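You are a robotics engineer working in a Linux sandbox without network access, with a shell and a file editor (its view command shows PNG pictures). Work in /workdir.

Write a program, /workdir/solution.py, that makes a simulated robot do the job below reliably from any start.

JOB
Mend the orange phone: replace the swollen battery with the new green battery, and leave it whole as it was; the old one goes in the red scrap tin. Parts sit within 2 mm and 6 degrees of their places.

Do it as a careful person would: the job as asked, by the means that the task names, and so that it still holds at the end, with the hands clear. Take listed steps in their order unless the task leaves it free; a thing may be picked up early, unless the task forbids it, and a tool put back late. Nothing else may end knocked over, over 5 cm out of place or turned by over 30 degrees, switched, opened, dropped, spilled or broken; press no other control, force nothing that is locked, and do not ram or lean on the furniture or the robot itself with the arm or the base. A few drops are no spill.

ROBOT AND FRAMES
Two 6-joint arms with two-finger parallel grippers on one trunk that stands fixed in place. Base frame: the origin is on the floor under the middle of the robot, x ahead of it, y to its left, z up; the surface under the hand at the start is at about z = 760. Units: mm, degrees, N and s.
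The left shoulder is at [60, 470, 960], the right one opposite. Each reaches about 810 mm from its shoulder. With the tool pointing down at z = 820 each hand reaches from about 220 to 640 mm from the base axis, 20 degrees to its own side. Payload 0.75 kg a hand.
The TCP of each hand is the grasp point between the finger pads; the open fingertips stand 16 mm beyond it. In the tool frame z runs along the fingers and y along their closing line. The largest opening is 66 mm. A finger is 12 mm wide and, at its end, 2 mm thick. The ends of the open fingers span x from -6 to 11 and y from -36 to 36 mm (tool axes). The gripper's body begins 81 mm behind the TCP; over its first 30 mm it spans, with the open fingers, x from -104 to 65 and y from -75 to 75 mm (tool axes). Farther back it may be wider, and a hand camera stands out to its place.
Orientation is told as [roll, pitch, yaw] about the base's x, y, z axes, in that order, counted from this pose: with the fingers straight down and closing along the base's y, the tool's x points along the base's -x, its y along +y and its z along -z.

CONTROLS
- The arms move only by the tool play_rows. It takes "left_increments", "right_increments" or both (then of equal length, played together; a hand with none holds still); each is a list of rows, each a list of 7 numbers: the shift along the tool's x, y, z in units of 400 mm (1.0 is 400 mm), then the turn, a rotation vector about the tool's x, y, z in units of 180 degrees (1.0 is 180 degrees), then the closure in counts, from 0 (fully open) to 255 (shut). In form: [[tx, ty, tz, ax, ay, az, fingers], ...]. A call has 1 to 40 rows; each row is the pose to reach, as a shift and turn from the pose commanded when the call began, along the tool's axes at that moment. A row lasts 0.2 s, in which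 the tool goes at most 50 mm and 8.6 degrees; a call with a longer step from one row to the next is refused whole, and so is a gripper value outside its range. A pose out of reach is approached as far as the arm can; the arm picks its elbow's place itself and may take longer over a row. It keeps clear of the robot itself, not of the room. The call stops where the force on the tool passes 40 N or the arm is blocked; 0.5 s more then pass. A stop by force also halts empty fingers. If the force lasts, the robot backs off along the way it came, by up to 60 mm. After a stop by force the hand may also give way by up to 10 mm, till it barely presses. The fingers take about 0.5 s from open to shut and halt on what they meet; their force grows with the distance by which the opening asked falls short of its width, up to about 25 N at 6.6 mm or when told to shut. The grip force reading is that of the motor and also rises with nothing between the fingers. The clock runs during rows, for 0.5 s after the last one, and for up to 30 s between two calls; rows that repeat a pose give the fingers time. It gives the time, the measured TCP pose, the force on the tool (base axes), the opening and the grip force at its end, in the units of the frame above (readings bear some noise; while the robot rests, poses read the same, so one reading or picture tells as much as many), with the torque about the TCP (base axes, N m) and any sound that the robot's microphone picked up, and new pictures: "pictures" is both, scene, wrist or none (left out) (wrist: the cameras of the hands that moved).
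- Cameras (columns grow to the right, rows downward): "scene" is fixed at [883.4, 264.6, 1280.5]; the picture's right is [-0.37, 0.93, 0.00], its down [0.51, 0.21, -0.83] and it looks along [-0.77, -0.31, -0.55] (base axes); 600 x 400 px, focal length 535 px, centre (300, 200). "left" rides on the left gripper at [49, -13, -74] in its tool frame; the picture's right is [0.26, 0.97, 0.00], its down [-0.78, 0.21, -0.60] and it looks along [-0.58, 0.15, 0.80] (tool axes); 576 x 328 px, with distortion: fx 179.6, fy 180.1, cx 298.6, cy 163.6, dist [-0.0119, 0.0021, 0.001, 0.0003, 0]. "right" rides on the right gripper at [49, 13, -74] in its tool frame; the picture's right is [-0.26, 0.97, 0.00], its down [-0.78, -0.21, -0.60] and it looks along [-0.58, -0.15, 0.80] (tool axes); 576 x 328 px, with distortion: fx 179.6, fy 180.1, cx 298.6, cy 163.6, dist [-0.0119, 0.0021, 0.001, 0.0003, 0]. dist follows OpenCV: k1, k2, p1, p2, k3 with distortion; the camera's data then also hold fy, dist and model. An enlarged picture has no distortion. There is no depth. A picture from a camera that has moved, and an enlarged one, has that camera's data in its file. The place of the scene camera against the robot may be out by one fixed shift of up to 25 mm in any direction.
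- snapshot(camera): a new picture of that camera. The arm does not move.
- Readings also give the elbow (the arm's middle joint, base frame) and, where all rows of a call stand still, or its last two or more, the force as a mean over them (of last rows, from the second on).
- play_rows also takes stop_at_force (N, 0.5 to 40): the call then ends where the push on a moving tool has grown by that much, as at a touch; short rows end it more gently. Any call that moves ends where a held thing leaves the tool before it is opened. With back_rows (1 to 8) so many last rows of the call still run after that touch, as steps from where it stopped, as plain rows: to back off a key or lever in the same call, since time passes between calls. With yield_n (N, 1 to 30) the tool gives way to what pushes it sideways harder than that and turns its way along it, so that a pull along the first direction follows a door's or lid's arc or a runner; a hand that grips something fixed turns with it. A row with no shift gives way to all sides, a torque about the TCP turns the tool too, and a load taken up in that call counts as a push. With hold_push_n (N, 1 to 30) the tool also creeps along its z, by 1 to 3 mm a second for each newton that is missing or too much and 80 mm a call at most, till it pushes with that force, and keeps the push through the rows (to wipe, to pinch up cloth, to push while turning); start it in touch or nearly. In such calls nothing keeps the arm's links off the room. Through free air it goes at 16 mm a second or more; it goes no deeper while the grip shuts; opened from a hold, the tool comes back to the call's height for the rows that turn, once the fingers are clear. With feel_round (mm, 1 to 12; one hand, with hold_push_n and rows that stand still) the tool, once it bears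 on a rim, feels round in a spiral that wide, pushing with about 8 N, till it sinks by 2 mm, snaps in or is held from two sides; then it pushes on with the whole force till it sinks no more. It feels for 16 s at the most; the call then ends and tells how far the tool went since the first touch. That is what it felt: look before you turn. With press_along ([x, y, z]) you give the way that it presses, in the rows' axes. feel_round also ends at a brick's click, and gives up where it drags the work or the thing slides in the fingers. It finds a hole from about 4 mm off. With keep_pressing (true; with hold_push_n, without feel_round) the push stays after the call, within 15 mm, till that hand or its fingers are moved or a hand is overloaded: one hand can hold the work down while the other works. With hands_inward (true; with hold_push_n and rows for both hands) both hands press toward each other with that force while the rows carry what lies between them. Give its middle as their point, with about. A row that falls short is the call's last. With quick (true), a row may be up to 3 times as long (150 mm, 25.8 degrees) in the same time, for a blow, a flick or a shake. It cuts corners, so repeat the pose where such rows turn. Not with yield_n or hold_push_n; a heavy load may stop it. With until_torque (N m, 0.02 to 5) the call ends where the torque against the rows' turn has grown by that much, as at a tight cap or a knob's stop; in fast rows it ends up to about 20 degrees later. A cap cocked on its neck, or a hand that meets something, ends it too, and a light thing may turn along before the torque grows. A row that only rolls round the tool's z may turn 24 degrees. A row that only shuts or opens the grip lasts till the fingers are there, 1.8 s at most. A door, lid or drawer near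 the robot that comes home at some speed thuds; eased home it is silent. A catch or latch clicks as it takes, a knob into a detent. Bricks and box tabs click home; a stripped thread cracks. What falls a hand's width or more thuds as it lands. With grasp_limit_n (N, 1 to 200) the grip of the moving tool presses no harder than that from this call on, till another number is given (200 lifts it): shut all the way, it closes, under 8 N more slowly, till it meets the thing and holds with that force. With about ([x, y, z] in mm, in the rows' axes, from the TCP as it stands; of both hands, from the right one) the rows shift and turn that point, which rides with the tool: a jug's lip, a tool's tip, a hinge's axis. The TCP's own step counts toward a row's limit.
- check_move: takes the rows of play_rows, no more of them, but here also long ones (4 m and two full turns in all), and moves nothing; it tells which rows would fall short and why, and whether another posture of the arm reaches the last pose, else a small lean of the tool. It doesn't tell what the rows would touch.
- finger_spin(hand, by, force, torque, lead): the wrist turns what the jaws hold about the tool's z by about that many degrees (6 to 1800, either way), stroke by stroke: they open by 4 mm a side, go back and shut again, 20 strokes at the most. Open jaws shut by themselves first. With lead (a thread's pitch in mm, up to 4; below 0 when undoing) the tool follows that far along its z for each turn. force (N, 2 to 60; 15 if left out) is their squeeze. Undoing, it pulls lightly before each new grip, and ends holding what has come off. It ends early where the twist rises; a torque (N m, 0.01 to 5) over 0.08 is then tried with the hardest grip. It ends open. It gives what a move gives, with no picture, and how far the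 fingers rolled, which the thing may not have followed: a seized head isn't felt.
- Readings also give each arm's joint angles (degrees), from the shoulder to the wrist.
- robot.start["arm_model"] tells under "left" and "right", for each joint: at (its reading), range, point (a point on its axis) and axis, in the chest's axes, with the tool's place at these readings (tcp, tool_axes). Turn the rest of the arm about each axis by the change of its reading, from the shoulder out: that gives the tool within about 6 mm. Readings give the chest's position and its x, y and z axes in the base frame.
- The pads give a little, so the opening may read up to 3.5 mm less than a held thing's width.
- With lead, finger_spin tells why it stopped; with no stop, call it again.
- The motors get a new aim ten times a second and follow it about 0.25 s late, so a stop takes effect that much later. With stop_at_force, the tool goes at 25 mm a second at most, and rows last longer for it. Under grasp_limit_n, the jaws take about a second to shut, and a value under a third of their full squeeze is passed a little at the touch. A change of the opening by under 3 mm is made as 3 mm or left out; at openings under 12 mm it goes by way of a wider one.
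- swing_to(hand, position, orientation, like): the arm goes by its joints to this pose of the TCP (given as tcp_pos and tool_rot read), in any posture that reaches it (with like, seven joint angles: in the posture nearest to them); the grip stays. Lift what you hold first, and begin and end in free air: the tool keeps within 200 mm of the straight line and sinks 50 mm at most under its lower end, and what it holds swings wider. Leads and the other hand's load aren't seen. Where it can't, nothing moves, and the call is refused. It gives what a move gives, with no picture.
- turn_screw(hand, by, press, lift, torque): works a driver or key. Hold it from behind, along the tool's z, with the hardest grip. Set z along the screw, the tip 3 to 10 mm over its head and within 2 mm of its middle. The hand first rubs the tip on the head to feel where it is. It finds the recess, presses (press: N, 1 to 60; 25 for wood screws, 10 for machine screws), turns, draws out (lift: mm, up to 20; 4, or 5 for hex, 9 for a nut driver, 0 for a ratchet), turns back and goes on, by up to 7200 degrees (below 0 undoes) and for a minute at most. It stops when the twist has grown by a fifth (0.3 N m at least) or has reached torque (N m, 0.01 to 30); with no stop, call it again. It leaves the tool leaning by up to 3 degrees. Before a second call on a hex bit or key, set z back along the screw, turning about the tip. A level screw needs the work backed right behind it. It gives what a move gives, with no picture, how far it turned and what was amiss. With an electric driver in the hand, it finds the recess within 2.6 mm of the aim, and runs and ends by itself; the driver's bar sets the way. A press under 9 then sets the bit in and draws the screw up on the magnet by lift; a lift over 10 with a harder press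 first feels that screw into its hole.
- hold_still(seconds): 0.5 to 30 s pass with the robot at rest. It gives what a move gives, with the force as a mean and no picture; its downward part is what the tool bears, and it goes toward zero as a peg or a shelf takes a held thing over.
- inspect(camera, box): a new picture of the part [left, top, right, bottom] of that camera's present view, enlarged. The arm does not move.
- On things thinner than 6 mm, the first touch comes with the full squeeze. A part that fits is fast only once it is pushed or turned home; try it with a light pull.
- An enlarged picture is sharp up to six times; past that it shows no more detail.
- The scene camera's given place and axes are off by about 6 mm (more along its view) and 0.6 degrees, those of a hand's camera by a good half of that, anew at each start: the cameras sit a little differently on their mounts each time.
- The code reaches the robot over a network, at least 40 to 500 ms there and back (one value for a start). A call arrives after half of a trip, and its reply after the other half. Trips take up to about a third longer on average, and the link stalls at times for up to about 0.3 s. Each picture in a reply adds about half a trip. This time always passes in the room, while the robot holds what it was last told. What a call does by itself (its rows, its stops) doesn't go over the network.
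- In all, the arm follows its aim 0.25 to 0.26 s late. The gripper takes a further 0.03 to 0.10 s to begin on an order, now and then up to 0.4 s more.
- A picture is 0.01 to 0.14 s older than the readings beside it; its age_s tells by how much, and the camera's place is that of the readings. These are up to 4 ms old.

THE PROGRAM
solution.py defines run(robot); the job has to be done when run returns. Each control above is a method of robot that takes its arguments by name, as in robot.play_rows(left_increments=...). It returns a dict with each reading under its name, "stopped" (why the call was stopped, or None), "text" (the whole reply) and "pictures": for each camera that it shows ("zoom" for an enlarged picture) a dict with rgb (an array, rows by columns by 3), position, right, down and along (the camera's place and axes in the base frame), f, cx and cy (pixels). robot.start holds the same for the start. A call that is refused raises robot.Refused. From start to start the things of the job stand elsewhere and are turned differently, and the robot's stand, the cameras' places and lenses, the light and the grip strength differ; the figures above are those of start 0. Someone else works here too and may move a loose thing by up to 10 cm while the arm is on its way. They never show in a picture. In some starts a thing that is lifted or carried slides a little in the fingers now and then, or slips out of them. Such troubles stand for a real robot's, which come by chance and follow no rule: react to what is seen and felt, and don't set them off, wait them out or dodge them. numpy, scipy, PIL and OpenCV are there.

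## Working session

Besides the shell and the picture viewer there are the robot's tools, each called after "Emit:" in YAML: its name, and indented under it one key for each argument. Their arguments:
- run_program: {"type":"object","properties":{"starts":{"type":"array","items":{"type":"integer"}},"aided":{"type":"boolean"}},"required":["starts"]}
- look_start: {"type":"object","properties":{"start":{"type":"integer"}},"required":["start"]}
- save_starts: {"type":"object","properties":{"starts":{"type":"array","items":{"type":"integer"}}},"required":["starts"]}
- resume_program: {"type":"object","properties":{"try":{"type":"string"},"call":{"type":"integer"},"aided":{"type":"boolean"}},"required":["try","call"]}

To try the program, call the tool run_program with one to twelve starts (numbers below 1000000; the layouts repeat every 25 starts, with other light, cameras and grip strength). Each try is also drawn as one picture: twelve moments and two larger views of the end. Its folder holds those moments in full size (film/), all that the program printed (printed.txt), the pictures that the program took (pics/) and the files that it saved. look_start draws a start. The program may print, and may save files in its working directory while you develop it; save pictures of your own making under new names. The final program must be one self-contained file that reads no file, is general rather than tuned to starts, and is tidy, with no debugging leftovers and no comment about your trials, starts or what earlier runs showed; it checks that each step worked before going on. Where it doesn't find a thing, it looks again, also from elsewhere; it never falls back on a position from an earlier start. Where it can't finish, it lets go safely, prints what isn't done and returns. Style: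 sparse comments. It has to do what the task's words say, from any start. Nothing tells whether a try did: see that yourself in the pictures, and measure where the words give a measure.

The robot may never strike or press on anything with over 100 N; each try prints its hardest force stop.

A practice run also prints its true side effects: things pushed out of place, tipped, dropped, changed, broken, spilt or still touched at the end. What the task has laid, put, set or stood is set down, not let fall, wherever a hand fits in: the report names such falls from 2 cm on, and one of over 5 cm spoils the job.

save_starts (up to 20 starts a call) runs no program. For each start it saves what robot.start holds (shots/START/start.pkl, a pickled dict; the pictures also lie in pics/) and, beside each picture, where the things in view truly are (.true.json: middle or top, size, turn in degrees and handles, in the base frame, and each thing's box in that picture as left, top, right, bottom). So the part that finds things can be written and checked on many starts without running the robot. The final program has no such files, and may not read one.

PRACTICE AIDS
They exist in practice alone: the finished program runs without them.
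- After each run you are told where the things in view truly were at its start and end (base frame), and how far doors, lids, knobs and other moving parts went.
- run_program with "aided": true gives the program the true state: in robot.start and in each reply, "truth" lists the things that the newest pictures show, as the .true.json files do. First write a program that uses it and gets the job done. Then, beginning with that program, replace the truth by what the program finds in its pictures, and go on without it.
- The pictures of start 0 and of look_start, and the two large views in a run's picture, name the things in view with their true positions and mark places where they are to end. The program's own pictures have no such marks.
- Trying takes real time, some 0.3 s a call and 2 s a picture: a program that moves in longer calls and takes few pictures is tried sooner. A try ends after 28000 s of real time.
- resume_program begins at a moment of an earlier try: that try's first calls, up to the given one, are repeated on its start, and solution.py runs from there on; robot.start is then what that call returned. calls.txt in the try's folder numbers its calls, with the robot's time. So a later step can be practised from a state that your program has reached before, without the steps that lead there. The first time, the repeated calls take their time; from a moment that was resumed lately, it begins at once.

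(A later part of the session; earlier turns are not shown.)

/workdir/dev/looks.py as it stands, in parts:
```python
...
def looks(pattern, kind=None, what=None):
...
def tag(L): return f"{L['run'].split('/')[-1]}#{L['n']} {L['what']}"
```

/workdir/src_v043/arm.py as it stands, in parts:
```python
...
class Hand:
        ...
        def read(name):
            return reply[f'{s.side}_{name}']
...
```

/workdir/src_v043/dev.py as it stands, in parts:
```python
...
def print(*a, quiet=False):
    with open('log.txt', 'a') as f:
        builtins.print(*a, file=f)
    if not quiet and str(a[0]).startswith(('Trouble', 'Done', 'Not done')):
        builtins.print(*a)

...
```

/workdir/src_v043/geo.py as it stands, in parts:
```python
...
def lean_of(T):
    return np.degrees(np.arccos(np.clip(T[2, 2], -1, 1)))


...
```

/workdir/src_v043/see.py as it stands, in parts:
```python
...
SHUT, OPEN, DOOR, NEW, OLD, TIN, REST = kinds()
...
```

```bash
cd /workdir && cat src/job.py
```

```text
LOOK = 45
ATTEMPTS = 9


class Job:
    def __init__(s, robot):
        s.robot, s.rig = robot, Rig(robot)
        s.hands = s.rig.hands
        s.site = site = Site(s.hands)
        s.phone, s.door, s.old, s.new, s.tin = site.phone, site.door, site.old, site.new, site.tin
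        s.scene = Picture(robot.start['pictures']['scene'])
        s.shift, s.home = np.zeros(3), None

    # Seeing

    def glance(s, things, fresh=False):
        """Checks with the scene camera where these things lie, and gives those that it sees."""
        s.scene = Picture(s.rig.call('snapshot', camera='scene')['pictures']['scene'])
        s.scene.place[:3, 3] += s.shift
        for held in filter(None, map(s.site.held, s.hands)):
            s.scene.hide(held.box())
        found = {thing: find(s.scene, thing.kind, thing.T, 330 if thing.misses else 130) for thing in things}
        for thing, T in found.items():
            seen(s, None, s.scene, thing, T, 0, 'scene')  #DEV
            if T is not None and (fresh or thing.misses or moved(T, thing.T)):
                thing.T = pose(*cast(s.scene.place[:3, 3], T[:3, 3], thing.T[2, 3]), yaw=heading(T))
        return [thing for thing in things if found[thing] is not None]

    def survey(s, fresh=False):
        """Finds the loose things again; the hands look for what stays missing."""
        things = [thing for thing in s.site.lying(but=s.site.rest) if thing is not s.old or thing.misses]
        found = s.glance(things, fresh)
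        for thing in things:
            if thing.misses > (thing in found):
                s.hunt(thing)
        if s.new.within is None and s.new.T[2, 3] > BENCH + REST.top - 4:
            s.site.rest.T = raised(level(s.new.T), BENCH - s.new.T[2, 3])

    def hunt(s, thing):
        stands = sorted(lattice((280, 380), (-200, -70, 70, 200)), key=lambda p: np.linalg.norm(p + (60, 0) - thing.T[:2, 3]))
        for x, y in stands:
            hand = s.hands[int(y < 0)]
            s.fly(hand, tips(x, y, BENCH + 110))
            pic = s.view(hand)
            s.park(hand)
            for z in (thing.T[2, 3], BENCH):
                T = find(pic, thing.kind, pose(x + 60, y, z, yaw=heading(thing.T)), 180)
                note('hunt', thing.name, x, y, pic.found)  #DEV
                if T is not None:
                    thing.T, thing.misses = T, 0
                    return
        raise Trouble(f'the {thing.name} is not to be seen')

    def view(s, hand, around=None, part=None):
        """A picture in which the part under the hand is measured anew and then left out."""
        part = part or s.site.held(hand)
        pic = hand.picture(around if around is None or part is None else np.vstack([around, part.box()]))
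        if part:
            if part.within is hand:
                T, share = track(pic, part.clamped(), part.kind, (0.3, 3, 2))
            else:
                T, share = track(pic, part.T, part.kind, (2, 2, 10))
            seen(s, hand, pic, part, T, share, 'held')  #DEV
            if share > 0.5:
                part.T = T
            pic.hide(part.box())
        return pic

    def look(s, hand, thing, reach=0, part=None):
        """Measures a thing from the hand; with a reach, after searching that far round where it should be."""
        T, tilt = thing.T, 1
        truing = reach and thing is s.phone and not s.site.held(hand)
        if reach:
            pic = s.view(hand, part=part)
            for dz, tilt in ((0, 2), (10, 15), (-12, 2)):
                T = find(pic, thing.kind, raised(thing.T, dz), reach, tilt)
                if T is not None:
                    break
            seen(s, hand, pic, thing, T, pic.found, 'wide')  #DEV
        if T is not None:
            pic = s.view(hand, apply(T, thing.kind.corners), part)
            T, share = track(pic, T, thing.kind, (15, 15, 20) if truing else (tilt, tilt, 20))
            seen(s, hand, pic, thing, T, share, 'zoom')  #DEV
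            T = T if share > 0.5 else None
        if T is None:
            thing.misses += 1
            raise Trouble(f'the {thing.name} is not where it was')
        if truing and lean_of(hand.raw(T)) < 10 and abs(T[2, 3] - BENCH) < 18:
            T = hand.true_up(T)
            note(hand.side, 'skew', rel(frame(hand.skew))[3:], 'lift', hand.lift)  #DEV
        thing.T, thing.misses = T, 0

    def approach(s, hand, thing, go, reach=130):
        """Goes to where a thing should be and looks, until it is there."""
        for looks_left in (2, 1, 0):
            expected = thing.T
            go()
            try:
                s.look(hand, thing, reach)
            except Trouble:
                if not (looks_left and s.site.held(hand)):
                    raise
                s.glance([thing])
            else:
                if not moved(thing.T, expected, 30):
                    return
        raise Trouble(f'the {thing.name} does not stay put')

    def visit(s, thing):
        _, hand, grip, _ = cheapest([s.site.route(thing, thing.T, [thing.T])], f'way to reach the {thing.name}')
        s.approach(hand, thing, lambda: s.fly(hand, raised(level(thing.T) @ grip, LOOK + 15)))
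        return hand

    # Moving

    def fly(s, hand, goal):
        way = [raised(T, BENCH + 70 - T[2, 3]) for T in (hand.T, goal) if T[2, 3] < BENCH + 62]
        hand.travel(*way, goal)

    def park(s, hand):
        goal = s.site.parking(hand, s.scene.place[:3, 3])
        if np.linalg.norm((goal - hand.T)[:3, 3]) > 30:
            hand.asked = WIDE
            s.fly(hand, goal)

    def take(s, hand, thing, grip):
        sight = s.phone if thing is s.door and thing.within is s.phone else thing
        planned, hand.asked = thing.T, thing.kind.width + PLAY
        s.approach(hand, sight, lambda: s.fly(hand, raised(thing.T @ grip, LOOK)), 35 if thing.within else 130)
        if moved(thing.T, planned, 35):
            raise Trouble(f'the {thing.name} lies elsewhere')
        above = thing.kind.top + 6 - grip[2, 3]
        hand.travel(thing.T @ raised(grip, above + 4))
        hand.settle(thing.T @ raised(grip, above), (2, 2, 3))
        s.look(hand, sight)
        for _ in range(3):
            hand.settle(thing.T @ grip, (1, 1, 0.7))
            s.look(hand, sight)
            off = np.abs(error(inv(thing.T) @ hand.T, grip))
            if np.all(off < (2, 2, 1.2, 3, 4, 3)):
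                break
        if np.any(off[:3] > (5, 4, 2.5)):
            raise Trouble(f'the fingers do not get to the {thing.name}')
        hand.jaws(0)
        if not hand.grips(thing.kind):
            raise Trouble(f'the fingers missed the {thing.name}')
        s.look(hand, sight)

    def release(s, hand):
        if hand.asked == 0:
            hand.relax()
            hand.jaws(min(hand.opening + PLAY, WIDE))
        thing = s.site.held(hand)
        if thing:
            thing.pass_to(None)
        if hand.T[2, 3] < BENCH + 45:
            hand.travel(raised(hand.T, BENCH + 55 - hand.T[2, 3]))

    def carry(s, thing, goal):
        """Brings a held thing over a goal, just high enough to clear all that lies on the bench."""
        hand = thing.within
        for T, speed in ((thing.T, 8), (goal, 15)):
            hand.travel(raised(T, CARRY - T[2, 3]) @ inv(thing.place), speed=speed)
            if not hand.grips(thing.kind):
                raise Trouble(f'the {thing.name} has slipped')

    def lay(s, thing, goal):
        hand = thing.within
        s.view(hand, thing.box())
        hand.travel(raised(goal, 9) @ inv(thing.place), speed=10)
        hand.lower(raised(goal, -12) @ inv(thing.place))
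        s.release(hand)
        thing.T = goal
        s.look(hand, thing, 130)

    def put(s, thing, goal):
        s.carry(thing, goal)
        s.lay(thing, goal)

    def fetch(s, thing, goals):
        """Takes a thing with a hand and a grip that get it to one of the goals, by way of the bench if need be."""
        if s.site.route(thing, thing.T, goals)[0] == np.inf:
            stop = s.site.stopover(thing, goals)
            hand = s.fetch(thing, [stop])
            s.put(thing, stop)
            s.park(hand)
        cost, hand, grip, _ = cheapest([s.site.route(thing, thing.T, goals)], f'grip for the {thing.name}')
        note('fetch', thing.name, hand.side, reltip(grip), cost)  #DEV
        thing.tried(grip)
        s.take(hand, thing, grip)
        s.site.assign(thing, hand, inv(hand.T) @ thing.T)
        return hand

    def pull_out(s, part):
        """One hand holds the phone down while the other pulls a latched part off it."""
        if s.site.roles(s.phone.T)[0] + s.site.hindrance(s.phone, s.phone.T, HOLD) > 2.5 or not s.site.clear(s.phone):
            s.shift_phone(s.site.workplace())
        _, holder, worker = cheapest([s.site.roles(s.phone.T)], 'way to reach the phone with both hands')
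        s.take(holder, s.phone, HOLD)
        for _ in range(6):
            if holder.force[2] < 17:
                holder.load((holder.force[2] - 21) * 0.6)
        s.rig.catches = 0
        s.take(worker, part, part.pull)
        start, place, gap = worker.T, inv(worker.T) @ part.T, (worker.T - holder.T)[2, 3]

        def parted():
            return (worker.T - holder.T)[2, 3] > gap + 10 and holder.grips(s.phone.kind)

        try:
            worker.relax()
            for force in [4] + [1.5] * 15:
                worker.load(force)
                if s.rig.catches < 0:
                    worker.travel(raised(start, 22), speed=5)
                note('pull', worker.T[2, 3] - start[2, 3], worker.force, 'holder', holder.T[:3, 3], holder.force, s.rig.catches)  #DEV
                if parted() or not (worker.grips(part.kind) and holder.grips(s.phone.kind)):
                    break
        finally:
            if parted() and worker.grips(part.kind) or s.rig.catches < 0 and not worker.grips(part.kind):
                s.site.assign(part, worker, place)
        if part.within is s.phone:
            raise Trouble(f'the {part.name} did not come loose')
        s.release(holder)
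        s.park(holder)

    def shift_phone(s, goal):
        note('phone to', rel(goal))  #DEV
        hand = s.fetch(s.phone, [goal])
        if s.home is None:
            s.home = level(s.phone.T)
        s.put(s.phone, goal)
        s.park(hand)

    def misfit(s, part):
        """How far a part is from its seat, against what a snap needs."""
        off = undelta(inv(s.phone.T @ part.seat) @ part.T)
        note('misfit', off)  #DEV
        return (np.abs(off) / (1.3, 1.0, 3.0, 5, 4, 2.5)).max()

    def snapped(s):
        return s.rig.catches > 0

    def line_up(s, hand, part):
        """Sets a held part lightly on its seat, again and again until it lies true."""
        def aim(back, up):
            return s.phone.T @ pose(-back * (part is s.door), 0, up) @ part.seat @ inv(part.place)

        hand.travel(aim(4, 14), speed=10)
        hand.settle(aim(3, 9), (1.5, 1.5, 2))
        for attempt in range(5):
            s.look(hand, s.phone)
            hand.settle(aim(1.5, 4), (0.6, 0.6, 1))
            s.look(hand, s.phone)
            hand.lower(aim(0.6, -3), 1.2)
            s.look(hand, s.phone)
            if s.snapped() or s.misfit(part) < 1 + 0.2 * attempt:
                return
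            hand.travel(aim(1.5, 5))
        raise Trouble(f'the {part.name} does not line up')

    def press(s, hand, limit):
        for _ in range(14):
            if s.snapped() or hand.force[2] > limit:
                break
            hand.load(-3)
            note('press', hand.T[:3, 3], hand.force, s.rig.catches)  #DEV
        hand.relax()

    def in_seat(s, hand, part):
        s.look(hand, s.phone, part=part)
        return s.misfit(part) < 2

    def press_from_above(s, hand, part):
        if not s.in_seat(hand, part):
            raise Trouble(f'the {part.name} is not in its seat')
        top = frame(hand.T[:3, :3], apply(part.T, (part.kind.middle - 2, 0, part.kind.top)))
        hand.jaws(0)
        hand.travel(raised(top, 10), speed=10)
        hand.settle(raised(top, 7), (2, 2, 2))
        hand.lower(raised(top, -6))
        s.press(hand, 32)
        hand.travel(raised(hand.T, 45))
        hand.jaws(WIDE)

    def tug(s, hand, part):
        """Lifts a part that lies on the phone; if the phone comes along, it is fast and is set down again."""
        home = level(s.phone.T)
        hand.travel(raised(hand.T, 12), speed=4)
        s.phone.T = raised(s.phone.T, 6)
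        s.look(hand, s.phone, 40)
        note('tug', (part.T - s.phone.T @ part.seat)[:3, 3])  #DEV
        if np.linalg.norm((part.T - s.phone.T @ part.seat)[:3, 3]) > 6:
            return False
        s.rig.catches = 1
        s.site.assign(part, s.phone, part.seat)
        s.phone.pass_to(hand)
        s.lay(s.phone, home)
        return True

    def seat(s, part):
        """Fits a part and presses it home. If no snap is heard, the next attempt tries it with a light pull."""
        if part.within is s.phone and s.snapped():
            return
        hand = s.fetch(part, [s.phone.T @ part.seat])
        if s.phone.covers(part.T) and s.tug(hand, part):
            return
        s.approach(hand, s.phone, lambda: s.carry(part, s.site.lookout(part)))
        s.carry(part, s.phone.T @ part.seat)
        s.rig.catches, seated = 0, False
        try:
            s.line_up(hand, part)
            s.press(hand, 26)
            s.release(hand)
            if not s.snapped():
                s.press_from_above(hand, part)
                seated = s.in_seat(hand, part)
        finally:
            if seated or s.snapped():
                s.site.assign(part, s.phone, part.seat)
        if not s.snapped():
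            raise Trouble(f'the {part.name} was not heard to snap in')
        s.look(hand, s.phone)

    def empty_hands(s):
        for hand in s.hands:
            if hand.asked == 0:
                hand.relax()
        for hand in sorted(s.hands, key=lambda h: s.site.held(h) is not None):
            thing = s.site.held(hand)
            if thing:
                hand.jaws(0)
                if hand.grips(thing.kind):
                    s.glance([other for other in s.site.lying() if other.misses and other.kind.edges])
                    s.put(thing, s.site.aside(thing))
                else:
                    thing.pass_to(None)
                    thing.T = pose(*thing.T[:2, 3], BENCH, yaw=heading(thing.T))
            s.release(hand)
            s.park(hand)

    def recover(s):
        """Leaves both hands empty and parked, and what they held on the bench."""
        for _ in range(4):
            try:
                return s.empty_hands()
            except (Trouble, s.robot.Refused) as trouble:
                print('Trouble:', trouble)
                troubled(s)  #DEV
        for hand in s.hands:
            with contextlib.suppress(Trouble, s.robot.Refused):
                if s.site.held(hand):
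                    hand.lower(raised(hand.T, -60), 3)
                s.release(hand)

    # The steps

    def get_ready(s):
        """Finds the things, then lines up the hands' cameras with the fingers and the scene camera with the hands."""
        site = s.site
        for thing in (s.phone, s.new, s.tin):
            T = find(s.scene, thing.kind, thing.T, 330)
            if T is not None:
                thing.T, thing.misses = pose(*cast(s.scene.place[:3, 3], T[:3, 3], thing.T[2, 3]), yaw=heading(T)), 0
        site.rest.T = raised(s.new.T, -REST.top)
        site.bench = Bench(s.scene, site.lying())
        for hand in s.hands:
            s.park(hand)
        for hand in s.hands:
            s.calibrate(hand)
            s.park(hand)
        s.survey()
        s.park(s.visit(s.phone))
        T = s.phone.T
        s.survey(fresh=True)
        shift = np.r_[(T - s.phone.T)[:2, 3], 0]
        note('shift', shift)  #DEV
        if np.linalg.norm(shift) > 60:
            raise Trouble('the cameras disagree about the phone')
        s.shift += shift
        site.bench.shift = s.shift
        s.survey(fresh=True)

    def calibrate(s, hand):
        ground = Thing('ground', Kind(-20, 70, 65, 0))
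        stands = [(cost + hand.strain(T @ tips(z=90)) + np.linalg.norm((T - hand.T)[:2, 3]) / 300, T)
                  for cost, T in s.site.places(ground, (-30, 0, 30))]
        for cost, T in sorted(stands, key=lambda stand: stand[0])[:100:20] + [(0, pose(330, 0, BENCH))]:
            if cost < np.inf:
                s.fly(hand, T @ tips(z=90))
                if hand.calibrate():
                    return
        raise Trouble(f'the {hand.side} camera does not make out its fingers')

    def open_phone(s):
        if s.door.within is s.phone:
            s.pull_out(s.door)
        elif s.site.clear(s.door):
            return
        else:
            s.fetch(s.door, [s.door.T])
        s.put(s.door, s.site.aside(s.door))

    def scrap_old(s):
        def goal():
            grip = inv(s.old.place)
            return cheapest(((hand.strain(hand.T, T @ grip), T) for T in s.site.in_tin()), 'way to the tin')[1]

        def landed(hand):
            if s.tin.covers(s.old.T):
                s.look(hand, s.tin, 40)
            if s.site.scrapped():
                s.old.pass_to(s.tin)
            return s.old.within is s.tin

        if s.old.within is s.phone:
            s.pull_out(s.old)
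        elif s.old.within is None:
            hand = s.visit(s.old)
            if not landed(hand):
                s.park(hand)
                s.fetch(s.old, s.site.in_tin())
        if s.old.within in s.hands:
            hand = s.old.within
            s.approach(hand, s.tin, lambda: s.carry(s.old, goal()))
            s.put(s.old, goal())
            if not landed(hand):
                raise Trouble('the swollen battery does not lie flat in the tin')

    def put_back(s):
        s.seat(s.door)
        if s.home is not None and moved(s.phone.T, s.site.near(s.phone, s.home)):
            s.shift_phone(s.site.near(s.phone, s.home))
        if not s.snapped():
            raise Trouble('the door has come loose again')

    def attempt(s, step):
        for _ in range(ATTEMPTS):
            try:
                if s.site.bench:
                    s.survey()
                step()
                for hand in s.hands:
                    s.park(hand)
                return True
            except (Trouble, s.robot.Refused) as trouble:
                print('Trouble:', trouble)
                troubled(s)  #DEV
                s.recover()
        return False


def run(robot):
    robot = Counted(robot)  #DEV
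    job = Job(robot)
    steps = [('find the things', job.get_ready), ('take off the door', job.open_phone),
             ('put the swollen battery in the tin', job.scrap_old), ('fit the new battery', lambda: job.seat(job.new)),
             ('refit the door', lambda: job.seat(job.door)), ('put the phone back', job.put_back)]
    for k, (name, step) in enumerate(steps):
        begin(job, name)  #DEV
        if not job.attempt(step):
            print('Not done:', ', '.join(name for name, _ in steps[k:]))
            return
    print('Done.')
```

```bash
cd /workdir && ls runs/043_start24 | head -100 && grep -n -A70 "== fit the new" runs/043_start24/log.txt | cut -c1-220 | head -130
```

```text
calls.txt
film
film.png
fit011_phone_wide.jpg
fit012_phone_zoom.jpg
fit014_phone_wide.jpg
fit015_phone_zoom.jpg
fit022_phone_wide.jpg
fit023_phone_zoom.jpg
fit025_phone_zoom.jpg
fit034_phone_zoom.jpg
fit036_phone_zoom.jpg
fit039_phone_held.jpg
fit050_phone_wide.jpg
fit051_phone_zoom.jpg
fit054_phone_wide.jpg
fit055_phone_zoom.jpg
fit058_phone_zoom.jpg
fit061_phone_zoom.jpg
fit063_phone_zoom.jpg
fit067_phone_wide.jpg
fit068_phone_zoom.jpg
fit070_phone_zoom.jpg
fit073_phone_zoom.jpg
fit075_phone_zoom.jpg
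fit088_door_held.jpg
fit097_door_wide.jpg
fit098_door_zoom.jpg
fit102_phone_wide.jpg
fit103_phone_zoom.jpg
fit106_phone_zoom.jpg
fit110_phone_zoom.jpg
fit112_phone_zoom.jpg
fit117_old_wide.jpg
fit118_old_zoom.jpg
fit121_old_zoom.jpg
fit129_old_zoom.jpg
fit131_old_zoom.jpg
fit141_old_held.jpg
fit141_tin_wide.jpg
fit142_old_held.jpg
fit142_tin_zoom.jpg
fit145_old_held.jpg
fit156_old_wide.jpg
fit157_old_zoom.jpg
fit158_tin_wide.jpg
fit159_tin_zoom.jpg
fit163_new_wide.jpg
fit164_new_zoom.jpg
fit170_new_zoom.jpg
fit173_new_zoom.jpg
fit175_new_zoom.jpg
fit178_new_held.jpg
fit178_phone_wide.jpg
fit179_new_held.jpg
fit179_phone_zoom.jpg
fit184_new_held.jpg
fit184_phone_zoom.jpg
fit190_new_held.jpg
fit190_phone_zoom.jpg
fit194_new_held.jpg
fit194_phone_zoom.jpg
fit196_new_held.jpg
fit196_phone_zoom.jpg
fit199_new_held.jpg
fit199_phone_zoom.jpg
fit207_new_held.jpg
fit207_phone_zoom.jpg
fit219_new_held.jpg
fit219_phone_zoom.jpg
fit241_new_held.jpg
fit241_phone_zoom.jpg
fit245_new_wide.jpg
fit246_new_zoom.jpg
fit248_new_zoom.jpg
fit251_new_zoom.jpg
fit253_new_zoom.jpg
fit255_new_held.jpg
fit255_phone_wide.jpg
fit256_new_held.jpg
fit256_phone_zoom.jpg
fit259_new_held.jpg
fit259_phone_wide.jpg
fit260_new_held.jpg
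fit260_phone_zoom.jpg
fit266_new_held.jpg
fit266_phone_zoom.jpg
fit275_new_held.jpg
fit275_phone_zoom.jpg
fit282_new_held.jpg
fit282_phone_zoom.jpg
fit289_phone_zoom.jpg
fit293_door_wide.jpg
fit294_door_zoom.jpg
fit297_door_zoom.jpg
fit300_door_zoom.jpg
fit302_door_zoom.jpg
fit305_door_held.jpg
fit305_phone_wide.jpg
fit306_door_held.jpg
91:== fit the new battery  (call 160, t 229.6)
92-   truth: phone [374, 14, 767] y257 t0 | new [488, 155, 779] y4 t0 | door [466, 39, 762] y258 t0 | old [362, 152, 767] y190 t0
93-CHECKPOINT stepfitbattery 160
94-   fetch new battery left [0. 0. 1.6 0. 0. 0. ] 0.28
95-   #163 left wide new at [489.7 151.1 774. 0.1 -0.7 8. ] tip [ 3.1 7.8 47.8 -0.1 0.8 -2.8] [[0.98, 0.97]]
96-   #164 left zoom new at [489.5 151. 774.3 0.1 -1.4 7.9] tip [ 3.9 7.9 47.5 -0.1 1.5 -2.7] 0.99
97-   left settled 4 [-0.9 0.4 -1.9] [0. 0.2 0.2] F [ 2.3 -2. -1.7]
98-   #170 left zoom new at [487.5 150.1 775.2 0.1 -1.8 7.8] tip [1.1 1. 8.3 0. 0.6 0.3] 0.81
99-   left settled 2 [-0.6 0.9 -0.6] [ 0.3 0. -0.4] F [-0.2 -0.2 1.4]
100-   #173 left zoom new at [487.4 149.7 775.4 0. -2. 7.6] tip [-0.4 1.2 0.8 0.4 0.2 -0.2] 0.89
101-   #175 left zoom new at [487. 151. 775.7 0.1 -2.2 7.5] tip [ 0. -0. 0.1 0.3 0.3 -0.2] 0.92
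102-   #178 left held new at [382.5 68. 796.4 0.3 -0.2 -99.1] tip [-0.4 -0.3 0.6 0. 0.5 -0.2] 0.8
103-   #178 left wide phone at [378.1 19.2 763.4 4.4 -6.2 -96.5] tip [-45.4 1.6 38.8 -4.4 6.2 -3.3] [[0.39, 0.73]]
104-   #179 left held new at [382.5 68. 796.3 0.3 -0.5 -99.1] tip [-0.4 -0.2 0.7 0. 0.8 -0.2] 0.75
105-   #179 left zoom phone at [378.5 19.2 763.3 2.1 -5.6 -99.5] tip [-45.6 -2.9 38.5 -1.8 5.9 -0. ] 0.71
106-   left settled 1 [-0.1 -0.3 -1. ] [ 0.2 0. -0.1] F [ 1.1 -1.2 0.7]
107-   #184 left held new at [379.4 31.1 777.2 2.1 -4.9 -99.5] tip [-0.1 -0.1 0.3 0. 0.2 -0.2] 0.71
108-   #184 left zoom phone at [374.7 15.7 761.5 1.9 -5.9 -99.5] tip [-14.4 2.5 17.5 0.2 1.2 -0.2] 0.6
109-   left settled 4 [0.2 2. 0.9] [-0. -0.2 -0.1] F [1.2 1.4 6.4]
110-   #190 left held new at [378.1 26. 771.8 2.2 -5.3 -99.7] tip [-0.1 -0.2 0.3 0. -0.5 -0.2] 0.74
111-   #190 left zoom phone at [374.4 14. 761.2 1.7 -6. -99.9] tip [-11.5 1.9 12.1 0.5 0.2 -0. ] 0.56
112-   left lowered 2 [ 0.9 -0.1 6.5 -0.2 -0.4 0.1] F [0.1 2.8 7. ]
113-   #194 left held new at [ 376.8 24.1 771. 2.2 -5.2 -100.2] tip [-0.2 -0.1 -0.5 0. -1.4 0.2] 0.64
114-   #194 left zoom phone at [ 373.9 16.1 763.5 1.8 -5.6 -101.1] tip [-7.9 1.5 7.7 0.5 -0.9 1.2] 0.52
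115-   misfit [2.3 1.6 1.7 0.5 0.5 0.9]
116-   #196 left held new at [ 376.4 25.7 773.6 1.7 -4.9 -100.8] tip [-0.1 -0.1 -0.3 0. -2.1 0.1] 0.78
117-   #196 left zoom phone at [ 374.3 16. 763.7 1.7 -5.4 -100.9] tip [-9. 0.5 10.4 0. -1.6 0.1] 0.55
118-   left settled 2 [-0.3 -0.6 -0. ] [0. 0.3 0. ] F [ 3.3 -4.1 -1.1]
119-   #199 left held new at [ 375.6 27.3 772.8 1.4 -3.9 -100.6] tip [-0. -0.2 0.2 0. -3.6 -0.1] 0.82
120-   #199 left zoom phone at [ 374.3 16.2 763.5 1.6 -5.3 -100.9] tip [-10.2 -0.7 10.5 -0.2 -2.2 0.2] 0.55
121-   left lowered 6 [ 0.4 -0.9 4.9 -0.2 -0.2 -0.3] F [ 0.8 -0.7 6.1]
122-   #207 left held new at [ 376.6 25.5 770.9 1.9 -4.7 -101.2] tip [ 0. -0.2 0.1 0. -4.3 -0.2] 0.78
123-   #207 left zoom phone at [ 375.3 15.9 763. 1.4 -5.1 -101.6] tip [-8.9 -0.6 8.9 0.5 -3.9 0.3] 0.52
124-   misfit [ 1.1 -0.4 2.3 0.5 0.4 0.4]
125-   press [376.3 25.4 770.7] [ 1.4 -2.9 9.9] 0
126-   press [376.3 25.5 770.5] [ 0. -1.2 13.5] 0
127-   press [375.8 26.6 768.1] [ 2.2 -3.8 13.4] 0
128-   press [375.7 26.6 768. ] [ 1.5 -3.2 17.2] 0
129-   press [375.8 26.7 767.9] [ 2. -4.2 21.3] 0
130-   press [375.6 26.8 767.9] [ 0.9 -2.9 22.5] 0
131-   press [375.6 26.8 767.9] [ 2.8 -4.7 27.2] 0
132-   #219 left held new at [ 377.4 26.5 769. 1.5 -3.9 -100.4] tip [ 2.9 0.3 46.1 0.1 -4.4 -0.3] 0.68
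133-   #219 left zoom phone at [ 375. 15.4 764. 1.2 -5. -101.3] tip [-7. 0.4 51.9 0.4 -3.3 0.5] 0.61
134-   misfit [-0.8 0.3 -0.6 0.3 1.1 0.9]
135-   left settled 1 [-0.6 0.2 0.1] [0.1 0.1 0.2] F [0.6 1. 1.5]
136-   left lowered 6 [ 1. -1.2 7.3 -0.4 -0.2 -0.1] F [-1.3 1.1 7.7]
137-   press [379. 29.6 775.1] [-0.2 0.3 11.6] 0
138-   press [379.1 29.6 775.1] [-0.3 0.6 16. ] 0
139-   press [379. 29.6 775.1] [ 0.4 -1.1 17.5] 0
140-   press [378.9 29.6 775. ] [-0. -0.2 21.4] 0
141-   press [379. 29.5 774.9] [ 1.9 -2.4 27.3] 0
142-   press [378.9 29.6 774.9] [-0.2 0.3 28.3] 0
143-   press [378.9 29.5 774.9] [ 1.1 -1.2 30.8] 0
144-   press [378.8 29.5 774.9] [ 3.1 -4.3 35.2] 0
145-   #241 left held new at [ 379.1 25.8 768.4 1.5 -3.5 -100.5] tip [-0.7 1.6 55.6 0.1 -4.7 -0.4] 0.69
146-   #241 left zoom phone at [ 376.8 15. 764.2 1.1 -4.9 -101.3] tip [-10.1 1.4 60.7 0.7 -3.3 0.3] 0.64
147-   misfit [-0.7 0.3 -1.4 0.5 1.4 0.7]
148-Trouble: the new battery was not heard to snap in
149-   at call 241 [('left', array([380. ,  29.8, 823.8]), 65.9, array([ 0.1, -0.5, -1.6])), ('right', array([ 299.9, -279.1,  964.8]), 65.9, array([ 2.3,  2.1, -0.3]))]
150-   truth: phone [375, 12, 767] y256 t0 | new [379, 31, 771] y256 t3 | door [466, 39, 762] y258 t0 | old [362, 152, 767] y190 t0
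151-   fetch new battery left [ 0. 0. 2.5 0. 10. 0. ] 0.24
152-   #245 left wide new at [ 380.3 25.1 768.7 0.3 0.5 -100.6] tip [-0.8 -2.7 45.1 0.4 5.2 -0.6] [[1.07, 1.0], [0.75, 0.49]]
153-   #246 left zoom new at [ 380.2 25.1 768.8 0.4 0.2 -100.4] tip [-0.6 -2.5 45. 0.3 5.6 -0.7] 0.78
154-   left settled 0 [1.3 0. 2.5] [ 0.2 -0.1 -0.3] F [-3.2 5.2 0.8]
155-   #248 left zoom new at [ 378.7 25.2 768.5 0.4 0.5 -100.4] tip [ 1. 1.5 13.9 0.1 9.8 -0.3] 0.83
156-   left settled 2 [-0.7 -0.7 -0.4] [0.3 0.3 0.1] F [-3. 2.9 1.7]
157-   #251 left zoom new at [ 378.1 25.2 768.6 0.4 0.9 -100.7] tip [-0.8 -0.1 2.1 -0.3 9.8 0.3] 0.85
158-   #253 left zoom new at [ 378.8 24.9 768.4 0.5 1.1 -100.8] tip [-0.9 -0.3 2.1 -0.2 9.6 0.4] 0.84
159-   #255 left held new at [ 379.2 24.3 781.8 -0. 1.3 -100.8] tip [-0.9 -0. 0.2 0. 9.7 0.5] 0.88
160-   #255 left wide phone at [ 376.3 6.8 762.4 2. -0.4 -100.4] tip [-18.5 0.4 19.8 -2. 11.5 -0.2] [[0.5, 0.68]]
161-   #256 left held new at [ 379.2 24.3 781.4 -0. 1.3 -100.8] tip [-0.8 -0. 0.7 -0. 9.7 0.5] 0.83
```

```bash
cd /workdir && cat dev/looks.py dev/mj.py; ls dev
```

```text
exec(open('/workdir/dev/lib.py').read())
def looks(pattern, kind=None, what=None):
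    out = []
    for run in sorted(sum((glob.glob(f'/workdir/runs/{p}*') for p in pattern.split()), [])):
        if not os.path.exists(run + '/looks.pkl'): continue
        f = open(run + '/looks.pkl', 'rb')
        while True:
            try: L = pickle.load(f)
            except EOFError: break
            if (kind is None or L['kind'] in kind.split()) and (what is None or L['what'] in what.split()):
                L['run'] = run; out.append(L)
    return out
def picture(L):
    calls = [int(l.split()[0]) for l in open(L['run'] + '/calls.txt') if l.split()[-1] in ('inspect', 'snapshot')]
    fs = [f for f in sorted(glob.glob(f"{L['run']}/pics/*.png"), key=lambda f: int(f.split('/')[-1].split('_')[0])) if '/000_' not in f]
    if L['n'] not in calls or len(fs) != len(calls): return None
    fs = fs[calls.index(L['n']):]
    d = loadpic(fs[0][:-4])
    d = {**d.get('camera', {}), **d}
    pic = Picture(d); pic.place = L["place"]
    pic.hidden = cv2.imdecode(L['hidden'], 0).astype(np.float32)
    return pic
def tag(L): return f"{L['run'].split('/')[-1]}#{L['n']} {L['what']}"
import sys,cv2,numpy as np,glob,os
# usage: mj.py run cols globs...  (files in the run folder or its pics/)
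run=sorted(glob.glob('/workdir/runs/'+sys.argv[1]+'*'))[-1]; cols=int(sys.argv[2])
fs=[]
for g in sys.argv[3:]:
    fs+=sorted(f for f in glob.glob(f'{run}/{g}*')+glob.glob(f'{run}/pics/{g}*')+glob.glob(f'{run}/film/{g}*') if f.endswith(('.png','.jpg')))
W=1500//cols; H=int(W*328/576)
rows=(len(fs)+cols-1)//cols
m=np.zeros((rows*H,cols*W,3),np.uint8)
for k,f in enumerate(fs):
    i=cv2.imread(f); z=min(W/i.shape[1],H/i.shape[0]); i=cv2.resize(i,(int(i.shape[1]*z),int(i.shape[0]*z)),interpolation=cv2.INTER_AREA)
    y,x=k//cols*H,k%cols*W
    m[y:y+i.shape[0],x:x+i.shape[1]]=i
    cv2.putText(m,os.path.basename(f)[:-4],(x+4,y+14),0,0.5,(0,255,255),1)
cv2.imwrite('/workdir/pics/m.png',m); print(m.shape)
arm.py
base.py
brief.sh
e1.py
e2.py
e3.py
e4.py
hand.py
harness.py
kin.py
lib.py
load.py
looks.py
mj.py
mont.py
names.py
sub.py
t1.py
t2.py
vis.py
```

```bash
cd /workdir && python3 dev/mj.py 043_start24 2 fit178_ph fit179_ph fit184_ph fit199_ph fit219_ph fit241_ph
```

```text
(1281, 1500, 3)
```

View /workdir/pics/m.png

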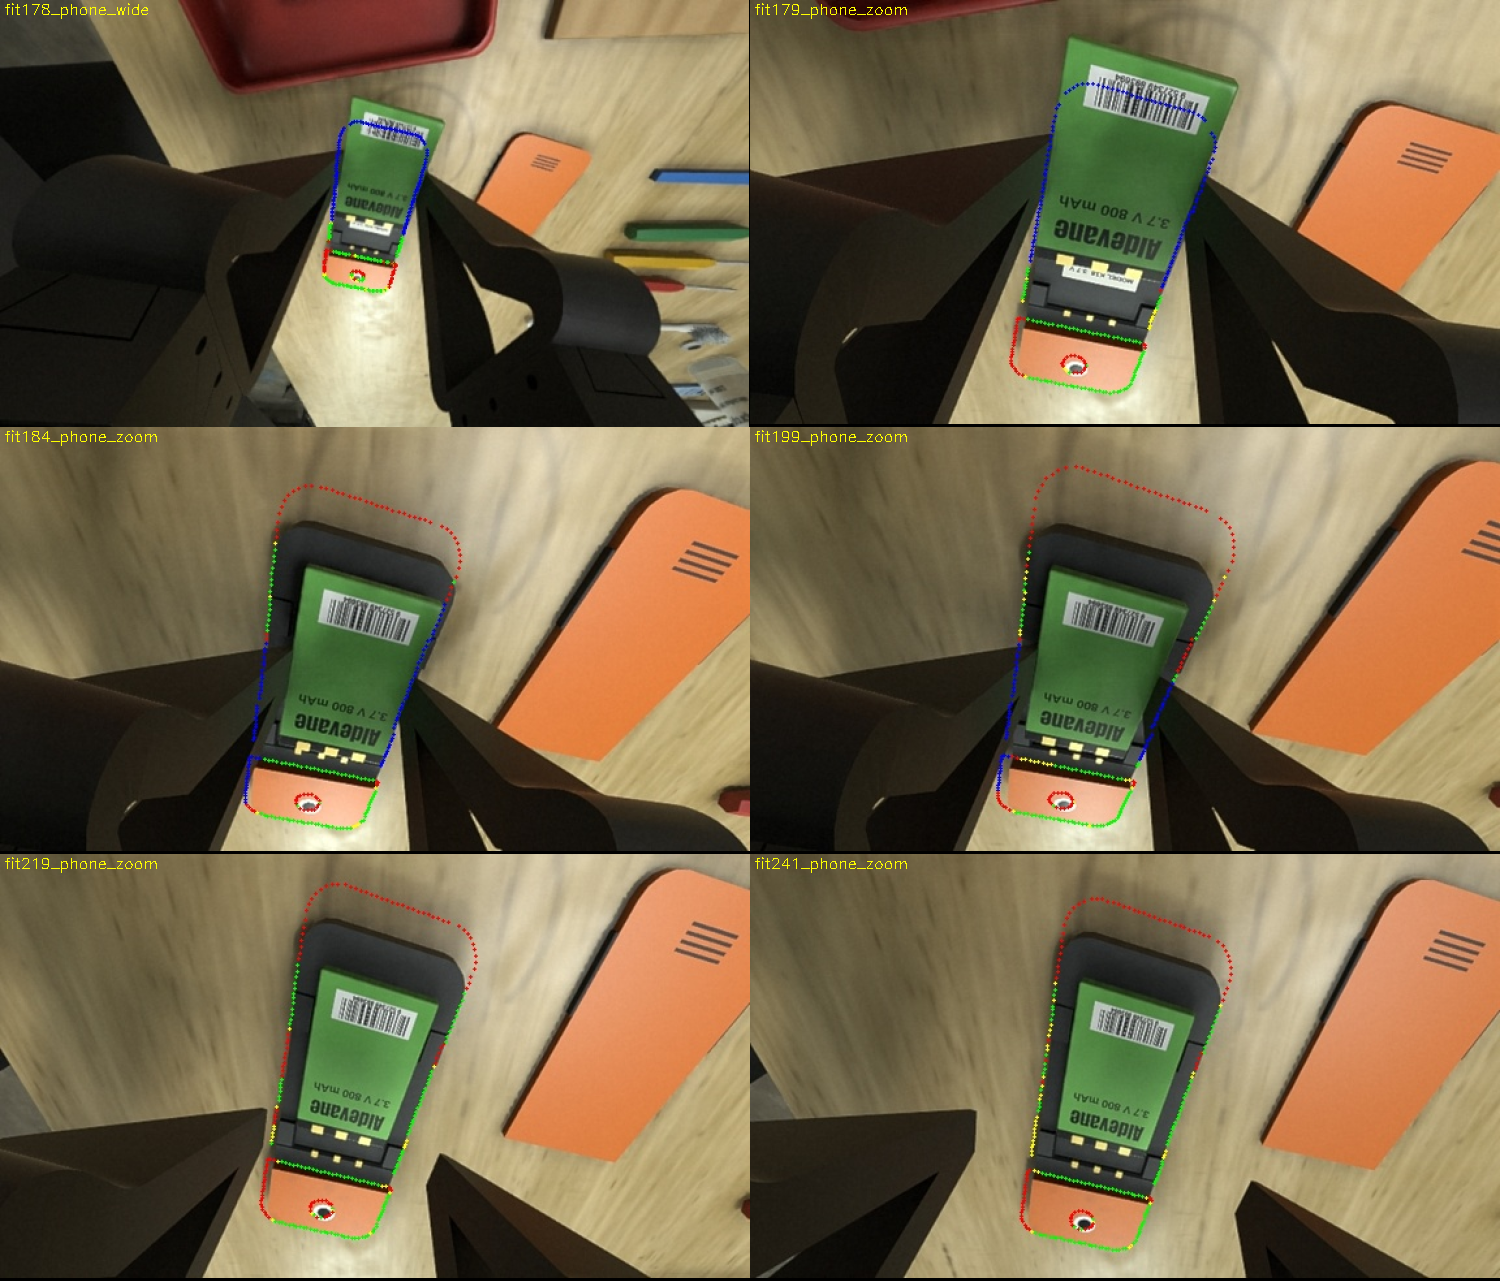

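```bash
cd /workdir && cat dev/lib.py && cat > /tmp/o1.py <<'EOF'
import os
os.environ['SRC']='geo see arm bench dev'
exec(open('/workdir/dev/looks.py').read())
from builtins import print
Ls=looks('040 041 042 043','OPEN','zoom')
print(len(Ls))
import collections
by=collections.defaultdict(list)
for L in Ls:
    by[L['run'].split('/')[-1]].append((L['n'],L['share'],None if L['T'] is None else round(lean_of(L['T']),1)))
for k,v in by.items():
    print(k,' '.join(f'{n}:{s}/{l}' for n,s,l in v))
EOF
python3 /tmp/o1.py
```

```text
import pickle, json, glob, sys, os
G = {'__name__': 'lib'}
for f in os.environ.get('SRC', 'geo see').split():
    exec(compile(open(f'/workdir/src/{f}.py').read(), f'/workdir/src/{f}.py', 'exec'), globals())
np.set_printoptions(suppress=True, precision=1, linewidth=200)
NAMES = {'orange phone': 'phone', 'orange battery door': 'door', 'swollen battery': 'old', 'new green battery': 'new', 'red scrap tin': 'tin', 'battery rest': 'rest'}
def start(s):
    return pickle.load(open(f'/workdir/shots/{s}/start.pkl', 'rb'))
def truths(s):
    T = json.load(open(f'/workdir/shots/{s}/pics/000_scene.true.json'))
    T = T if isinstance(T, list) else T.get('truth', T.get('things'))
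    return {NAMES[t['name']]: pose(*t['centre'][:2], t['foot_top_z'][0], yaw=t['yaw'] + 90) for t in T if t['name'] in NAMES and 'centre' in t}
def sheet(ims, cols, name='m'):
    H = max(i.shape[0] for i in ims); W = max(i.shape[1] for i in ims)
    m = np.zeros((-(-len(ims) // cols) * H, cols * W, 3), np.uint8)
    for k, i in enumerate(ims):
        m[k // cols * H:, k % cols * W:][:i.shape[0], :i.shape[1]] = i if i.ndim == 3 else i[..., None]
    cv2.imwrite(f'/workdir/pics/{name}.png', m[..., ::-1])
def loadpic(path):
    p = json.load(open(path + '.json')); p['rgb'] = cv2.imread(path + '.png')[..., ::-1].copy()
    return p
264
041_start23 104:1.0/0.5 107:0.96/0.2 114:1.0/0.1 116:0.99/0.1 203:1.0/0.3 207:0.95/0.1 217:0.97/0.1 226:0.94/0.2 233:0.98/0.1 251:0.99/1.0 256:1.0/0.9 269:1.0/0.8 275:1.0/0.7
041_start4 104:0.98/1.0 107:1.0/0.3 119:1.0/0.4 121:1.0/0.4 179:0.99/2.0 184:0.97/1.3 192:0.95/1.0 197:0.94/0.9 208:0.98/0.9 222:0.94/1.0 240:0.96/0.6 245:1.0/0.6 249:1.0/0.5 255:1.0/0.5
042_start10 101:0.99/0.0 104:1.0/0.3 107:1.0/0.4 109:0.99/0.4 167:1.0/1.8 172:0.95/1.7 180:0.9/1.4 195:0.89/1.3 200:0.9/1.4 217:0.99/0.6 223:1.0/0.6 235:1.0/0.6 240:1.0/0.6
042_start11 105:1.0/0.8 108:1.0/0.2 114:1.0/0.4 116:1.0/0.4 172:0.99/1.1 177:1.0/0.8 181:0.99/0.7 187:0.98/0.6 200:1.0/0.5
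042_start12 109:0.96/0.8 112:0.99/0.2 116:0.98/0.4 118:0.99/0.6 171:0.98/1.3 176:0.97/1.3 184:0.97/1.4 192:0.97/1.4 197:0.99/1.3 213:0.98/1.0 219:0.87/1.0 229:0.84/1.1 236:0.86/1.3 238:0.86/1.3 247:0.85/1.4 253:0.9/1.5
042_start13 104:1.0/0.8 107:1.0/0.5 116:1.0/0.6 125:1.0/0.6 127:1.0/0.5 195:0.97/3.6 200:0.91/3.4 211:0.9/3.4 220:0.91/3.3 222:0.93/3.4 233:0.92/3.4 241:0.91/3.5 246:0.9/3.4 263:1.0/0.6 270:1.0/0.6 273:1.0/0.6 280:1.0/0.5
042_start14 104:0.95/1.0 107:1.0/0.4 110:1.0/0.6 112:1.0/0.6 172:0.99/0.8 177:1.0/0.7 190:1.0/0.7 197:1.0/0.9 207:1.0/0.8 225:0.97/2.0 230:0.98/2.0 236:1.0/1.9 242:1.0/1.8
042_start15 105:1.0/0.8 108:1.0/0.2 121:1.0/0.3 123:1.0/0.2 181:1.0/0.8 186:0.95/0.8 189:0.91/0.9 195:0.92/0.9 197:0.92/0.9 210:0.92/1.0 220:0.9/1.0 227:0.92/1.1 241:0.92/1.1
042_start6 94:0.91/0.4 96:1.0/0.1 101:1.0/0.3 103:1.0/0.3 163:0.98/0.9 169:0.97/1.0 174:0.97/1.2 188:0.97/1.3 195:0.97/1.5 213:0.98/0.7 219:1.0/0.6 222:1.0/0.6 228:1.0/0.5
042_start7 110:0.96/1.2 113:1.0/0.3 121:1.0/0.5 123:1.0/0.4 189:1.0/1.5 194:1.0/1.6 203:0.99/1.4 224:0.99/1.5 231:1.0/1.3 256:0.97/0.7 261:1.0/0.9 271:1.0/0.8 279:1.0/0.7
043_start10 111:0.97/0.6 114:1.0/0.3 120:0.99/0.3 122:1.0/0.4 181:1.0/1.7 186:0.94/1.6 199:0.9/1.4 206:0.89/1.3 212:0.9/1.4 227:0.99/1.1 232:1.0/1.0 238:1.0/0.9 246:1.0/0.9
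043_start11 105:1.0/1.0 108:1.0/0.4 111:1.0/0.5 113:1.0/0.7 174:0.99/0.9 179:1.0/0.6 191:0.99/0.6 200:0.99/0.5 206:0.99/0.4 222:0.99/0.8 227:1.0/1.0 236:1.0/0.9 244:1.0/0.8
043_start15 106:1.0/1.1 111:1.0/0.0 117:1.0/0.2 119:1.0/0.3 199:0.98/1.0 208:0.95/1.2 212:0.94/1.1 219:0.93/1.1 230:0.91/1.1 247:0.98/1.1 252:1.0/1.0 259:1.0/1.0 270:1.0/1.0
043_start17 98:0.98/0.8 101:1.0/0.2 106:1.0/0.4 108:1.0/0.5 168:0.99/1.3 173:0.96/1.4 183:0.85/1.1 194:0.81/1.0 202:0.88/0.8 223:0.99/0.4 229:0.98/0.4 235:1.0/0.3 242:1.0/0.2
043_start18 112:1.0/0.7 115:1.0/0.3 125:1.0/0.5 127:1.0/0.5 186:0.98/0.9 191:0.93/0.7 198:0.84/0.6 206:0.84/0.5 215:0.87/0.4 237:0.99/1.2 243:1.0/1.1 248:1.0/1.0 252:1.0/1.0
043_start19 112:0.96/0.9 118:1.0/0.2 121:1.0/0.4 123:1.0/0.5 189:1.0/0.6 194:0.97/0.5 207:0.97/0.5 219:0.96/0.6 225:0.98/0.6 242:0.99/1.7 248:1.0/1.6 250:1.0/1.5 255:1.0/1.6 257:1.0/1.6 259:1.0/1.5 269:1.0/1.3
043_start21 100:1.0/0.5 103:1.0/0.2 111:1.0/0.3 113:1.0/0.3 171:0.98/0.7 176:0.89/0.8 189:0.92/0.8 198:0.88/0.9 207:0.89/0.9 223:0.99/1.0 229:1.0/0.9 234:1.0/1.0 238:1.0/0.9
043_start22 110:1.0/0.7 113:1.0/0.3 120:1.0/0.5 122:1.0/0.5 183:1.0/0.8 188:0.99/0.8 193:1.0/0.9 198:1.0/0.9 206:0.99/0.5 226:0.98/1.0 232:0.99/0.9 242:1.0/0.8 253:1.0/0.8
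043_start24 103:0.98/1.4 106:1.0/0.4 110:1.0/0.6 112:1.0/0.6 179:0.71/6.0 184:0.6/6.2 190:0.56/6.2 194:0.52/5.9 196:0.55/5.6 199:0.55/5.5 207:0.52/5.3 219:0.61/5.1 241:0.64/5.0 256:0.93/2.8 260:0.94/2.2 266:0.83/2.4 275:0.87/2.5 282:0.84/2.7 289:0.83/2.8 306:0.99/0.7 311:1.0/0.6 316:1.0/0.6 325:1.0/0.5
```

```bash
cd /workdir && cat > /tmp/o2.py <<'EOF'
import os
os.environ['SRC']='geo see arm bench dev'
exec(open('/workdir/dev/looks.py').read())
from builtins import print
import collections
for kind in 'SHUT OPEN DOOR NEW OLD TIN'.split():
  for what in ('zoom','held'):
    Ls=looks('040 041 042 043',kind,what)
    if not Ls: continue
    sh=np.array([L['share'] for L in Ls])
    print(kind,what,len(Ls),np.round(np.percentile(sh,[0,2,5,10,50]),2).tolist(), [ (tag(L),L['share']) for L in Ls if L['share']<0.66][:12])
EOF
python3 /tmp/o2.py
```

```text
SHUT zoom 403 [0.74, 0.85, 0.88, 0.91, 0.96] []
SHUT held 38 [0.79, 0.8, 0.83, 0.84, 0.9] []
OPEN zoom 264 [0.52, 0.6, 0.84, 0.89, 0.99] [('043_start24#184 zoom', 0.6), ('043_start24#190 zoom', 0.56), ('043_start24#194 zoom', 0.52), ('043_start24#196 zoom', 0.55), ('043_start24#199 zoom', 0.55), ('043_start24#207 zoom', 0.52), ('043_start24#219 zoom', 0.61), ('043_start24#241 zoom', 0.64)]
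DOOR zoom 137 [0.79, 0.92, 0.93, 0.95, 1.0] []
DOOR held 130 [0.53, 0.63, 0.69, 0.71, 0.91] [('041_start7#96 held', 0.53), ('042_start12#253 held', 0.65), ('042_start15#88 held', 0.54), ('042_start7#92 held', 0.6)]
NEW zoom 127 [0.71, 0.77, 0.79, 0.82, 0.94] []
NEW held 133 [0.64, 0.7, 0.74, 0.77, 0.92] [('043_start24#194 held', 0.64)]
OLD zoom 95 [0.74, 0.99, 1.0, 1.0, 1.0] []
OLD held 49 [0.7, 0.76, 0.78, 0.84, 1.0] []
TIN zoom 18 [0.86, 0.88, 0.91, 0.96, 0.99] []
```

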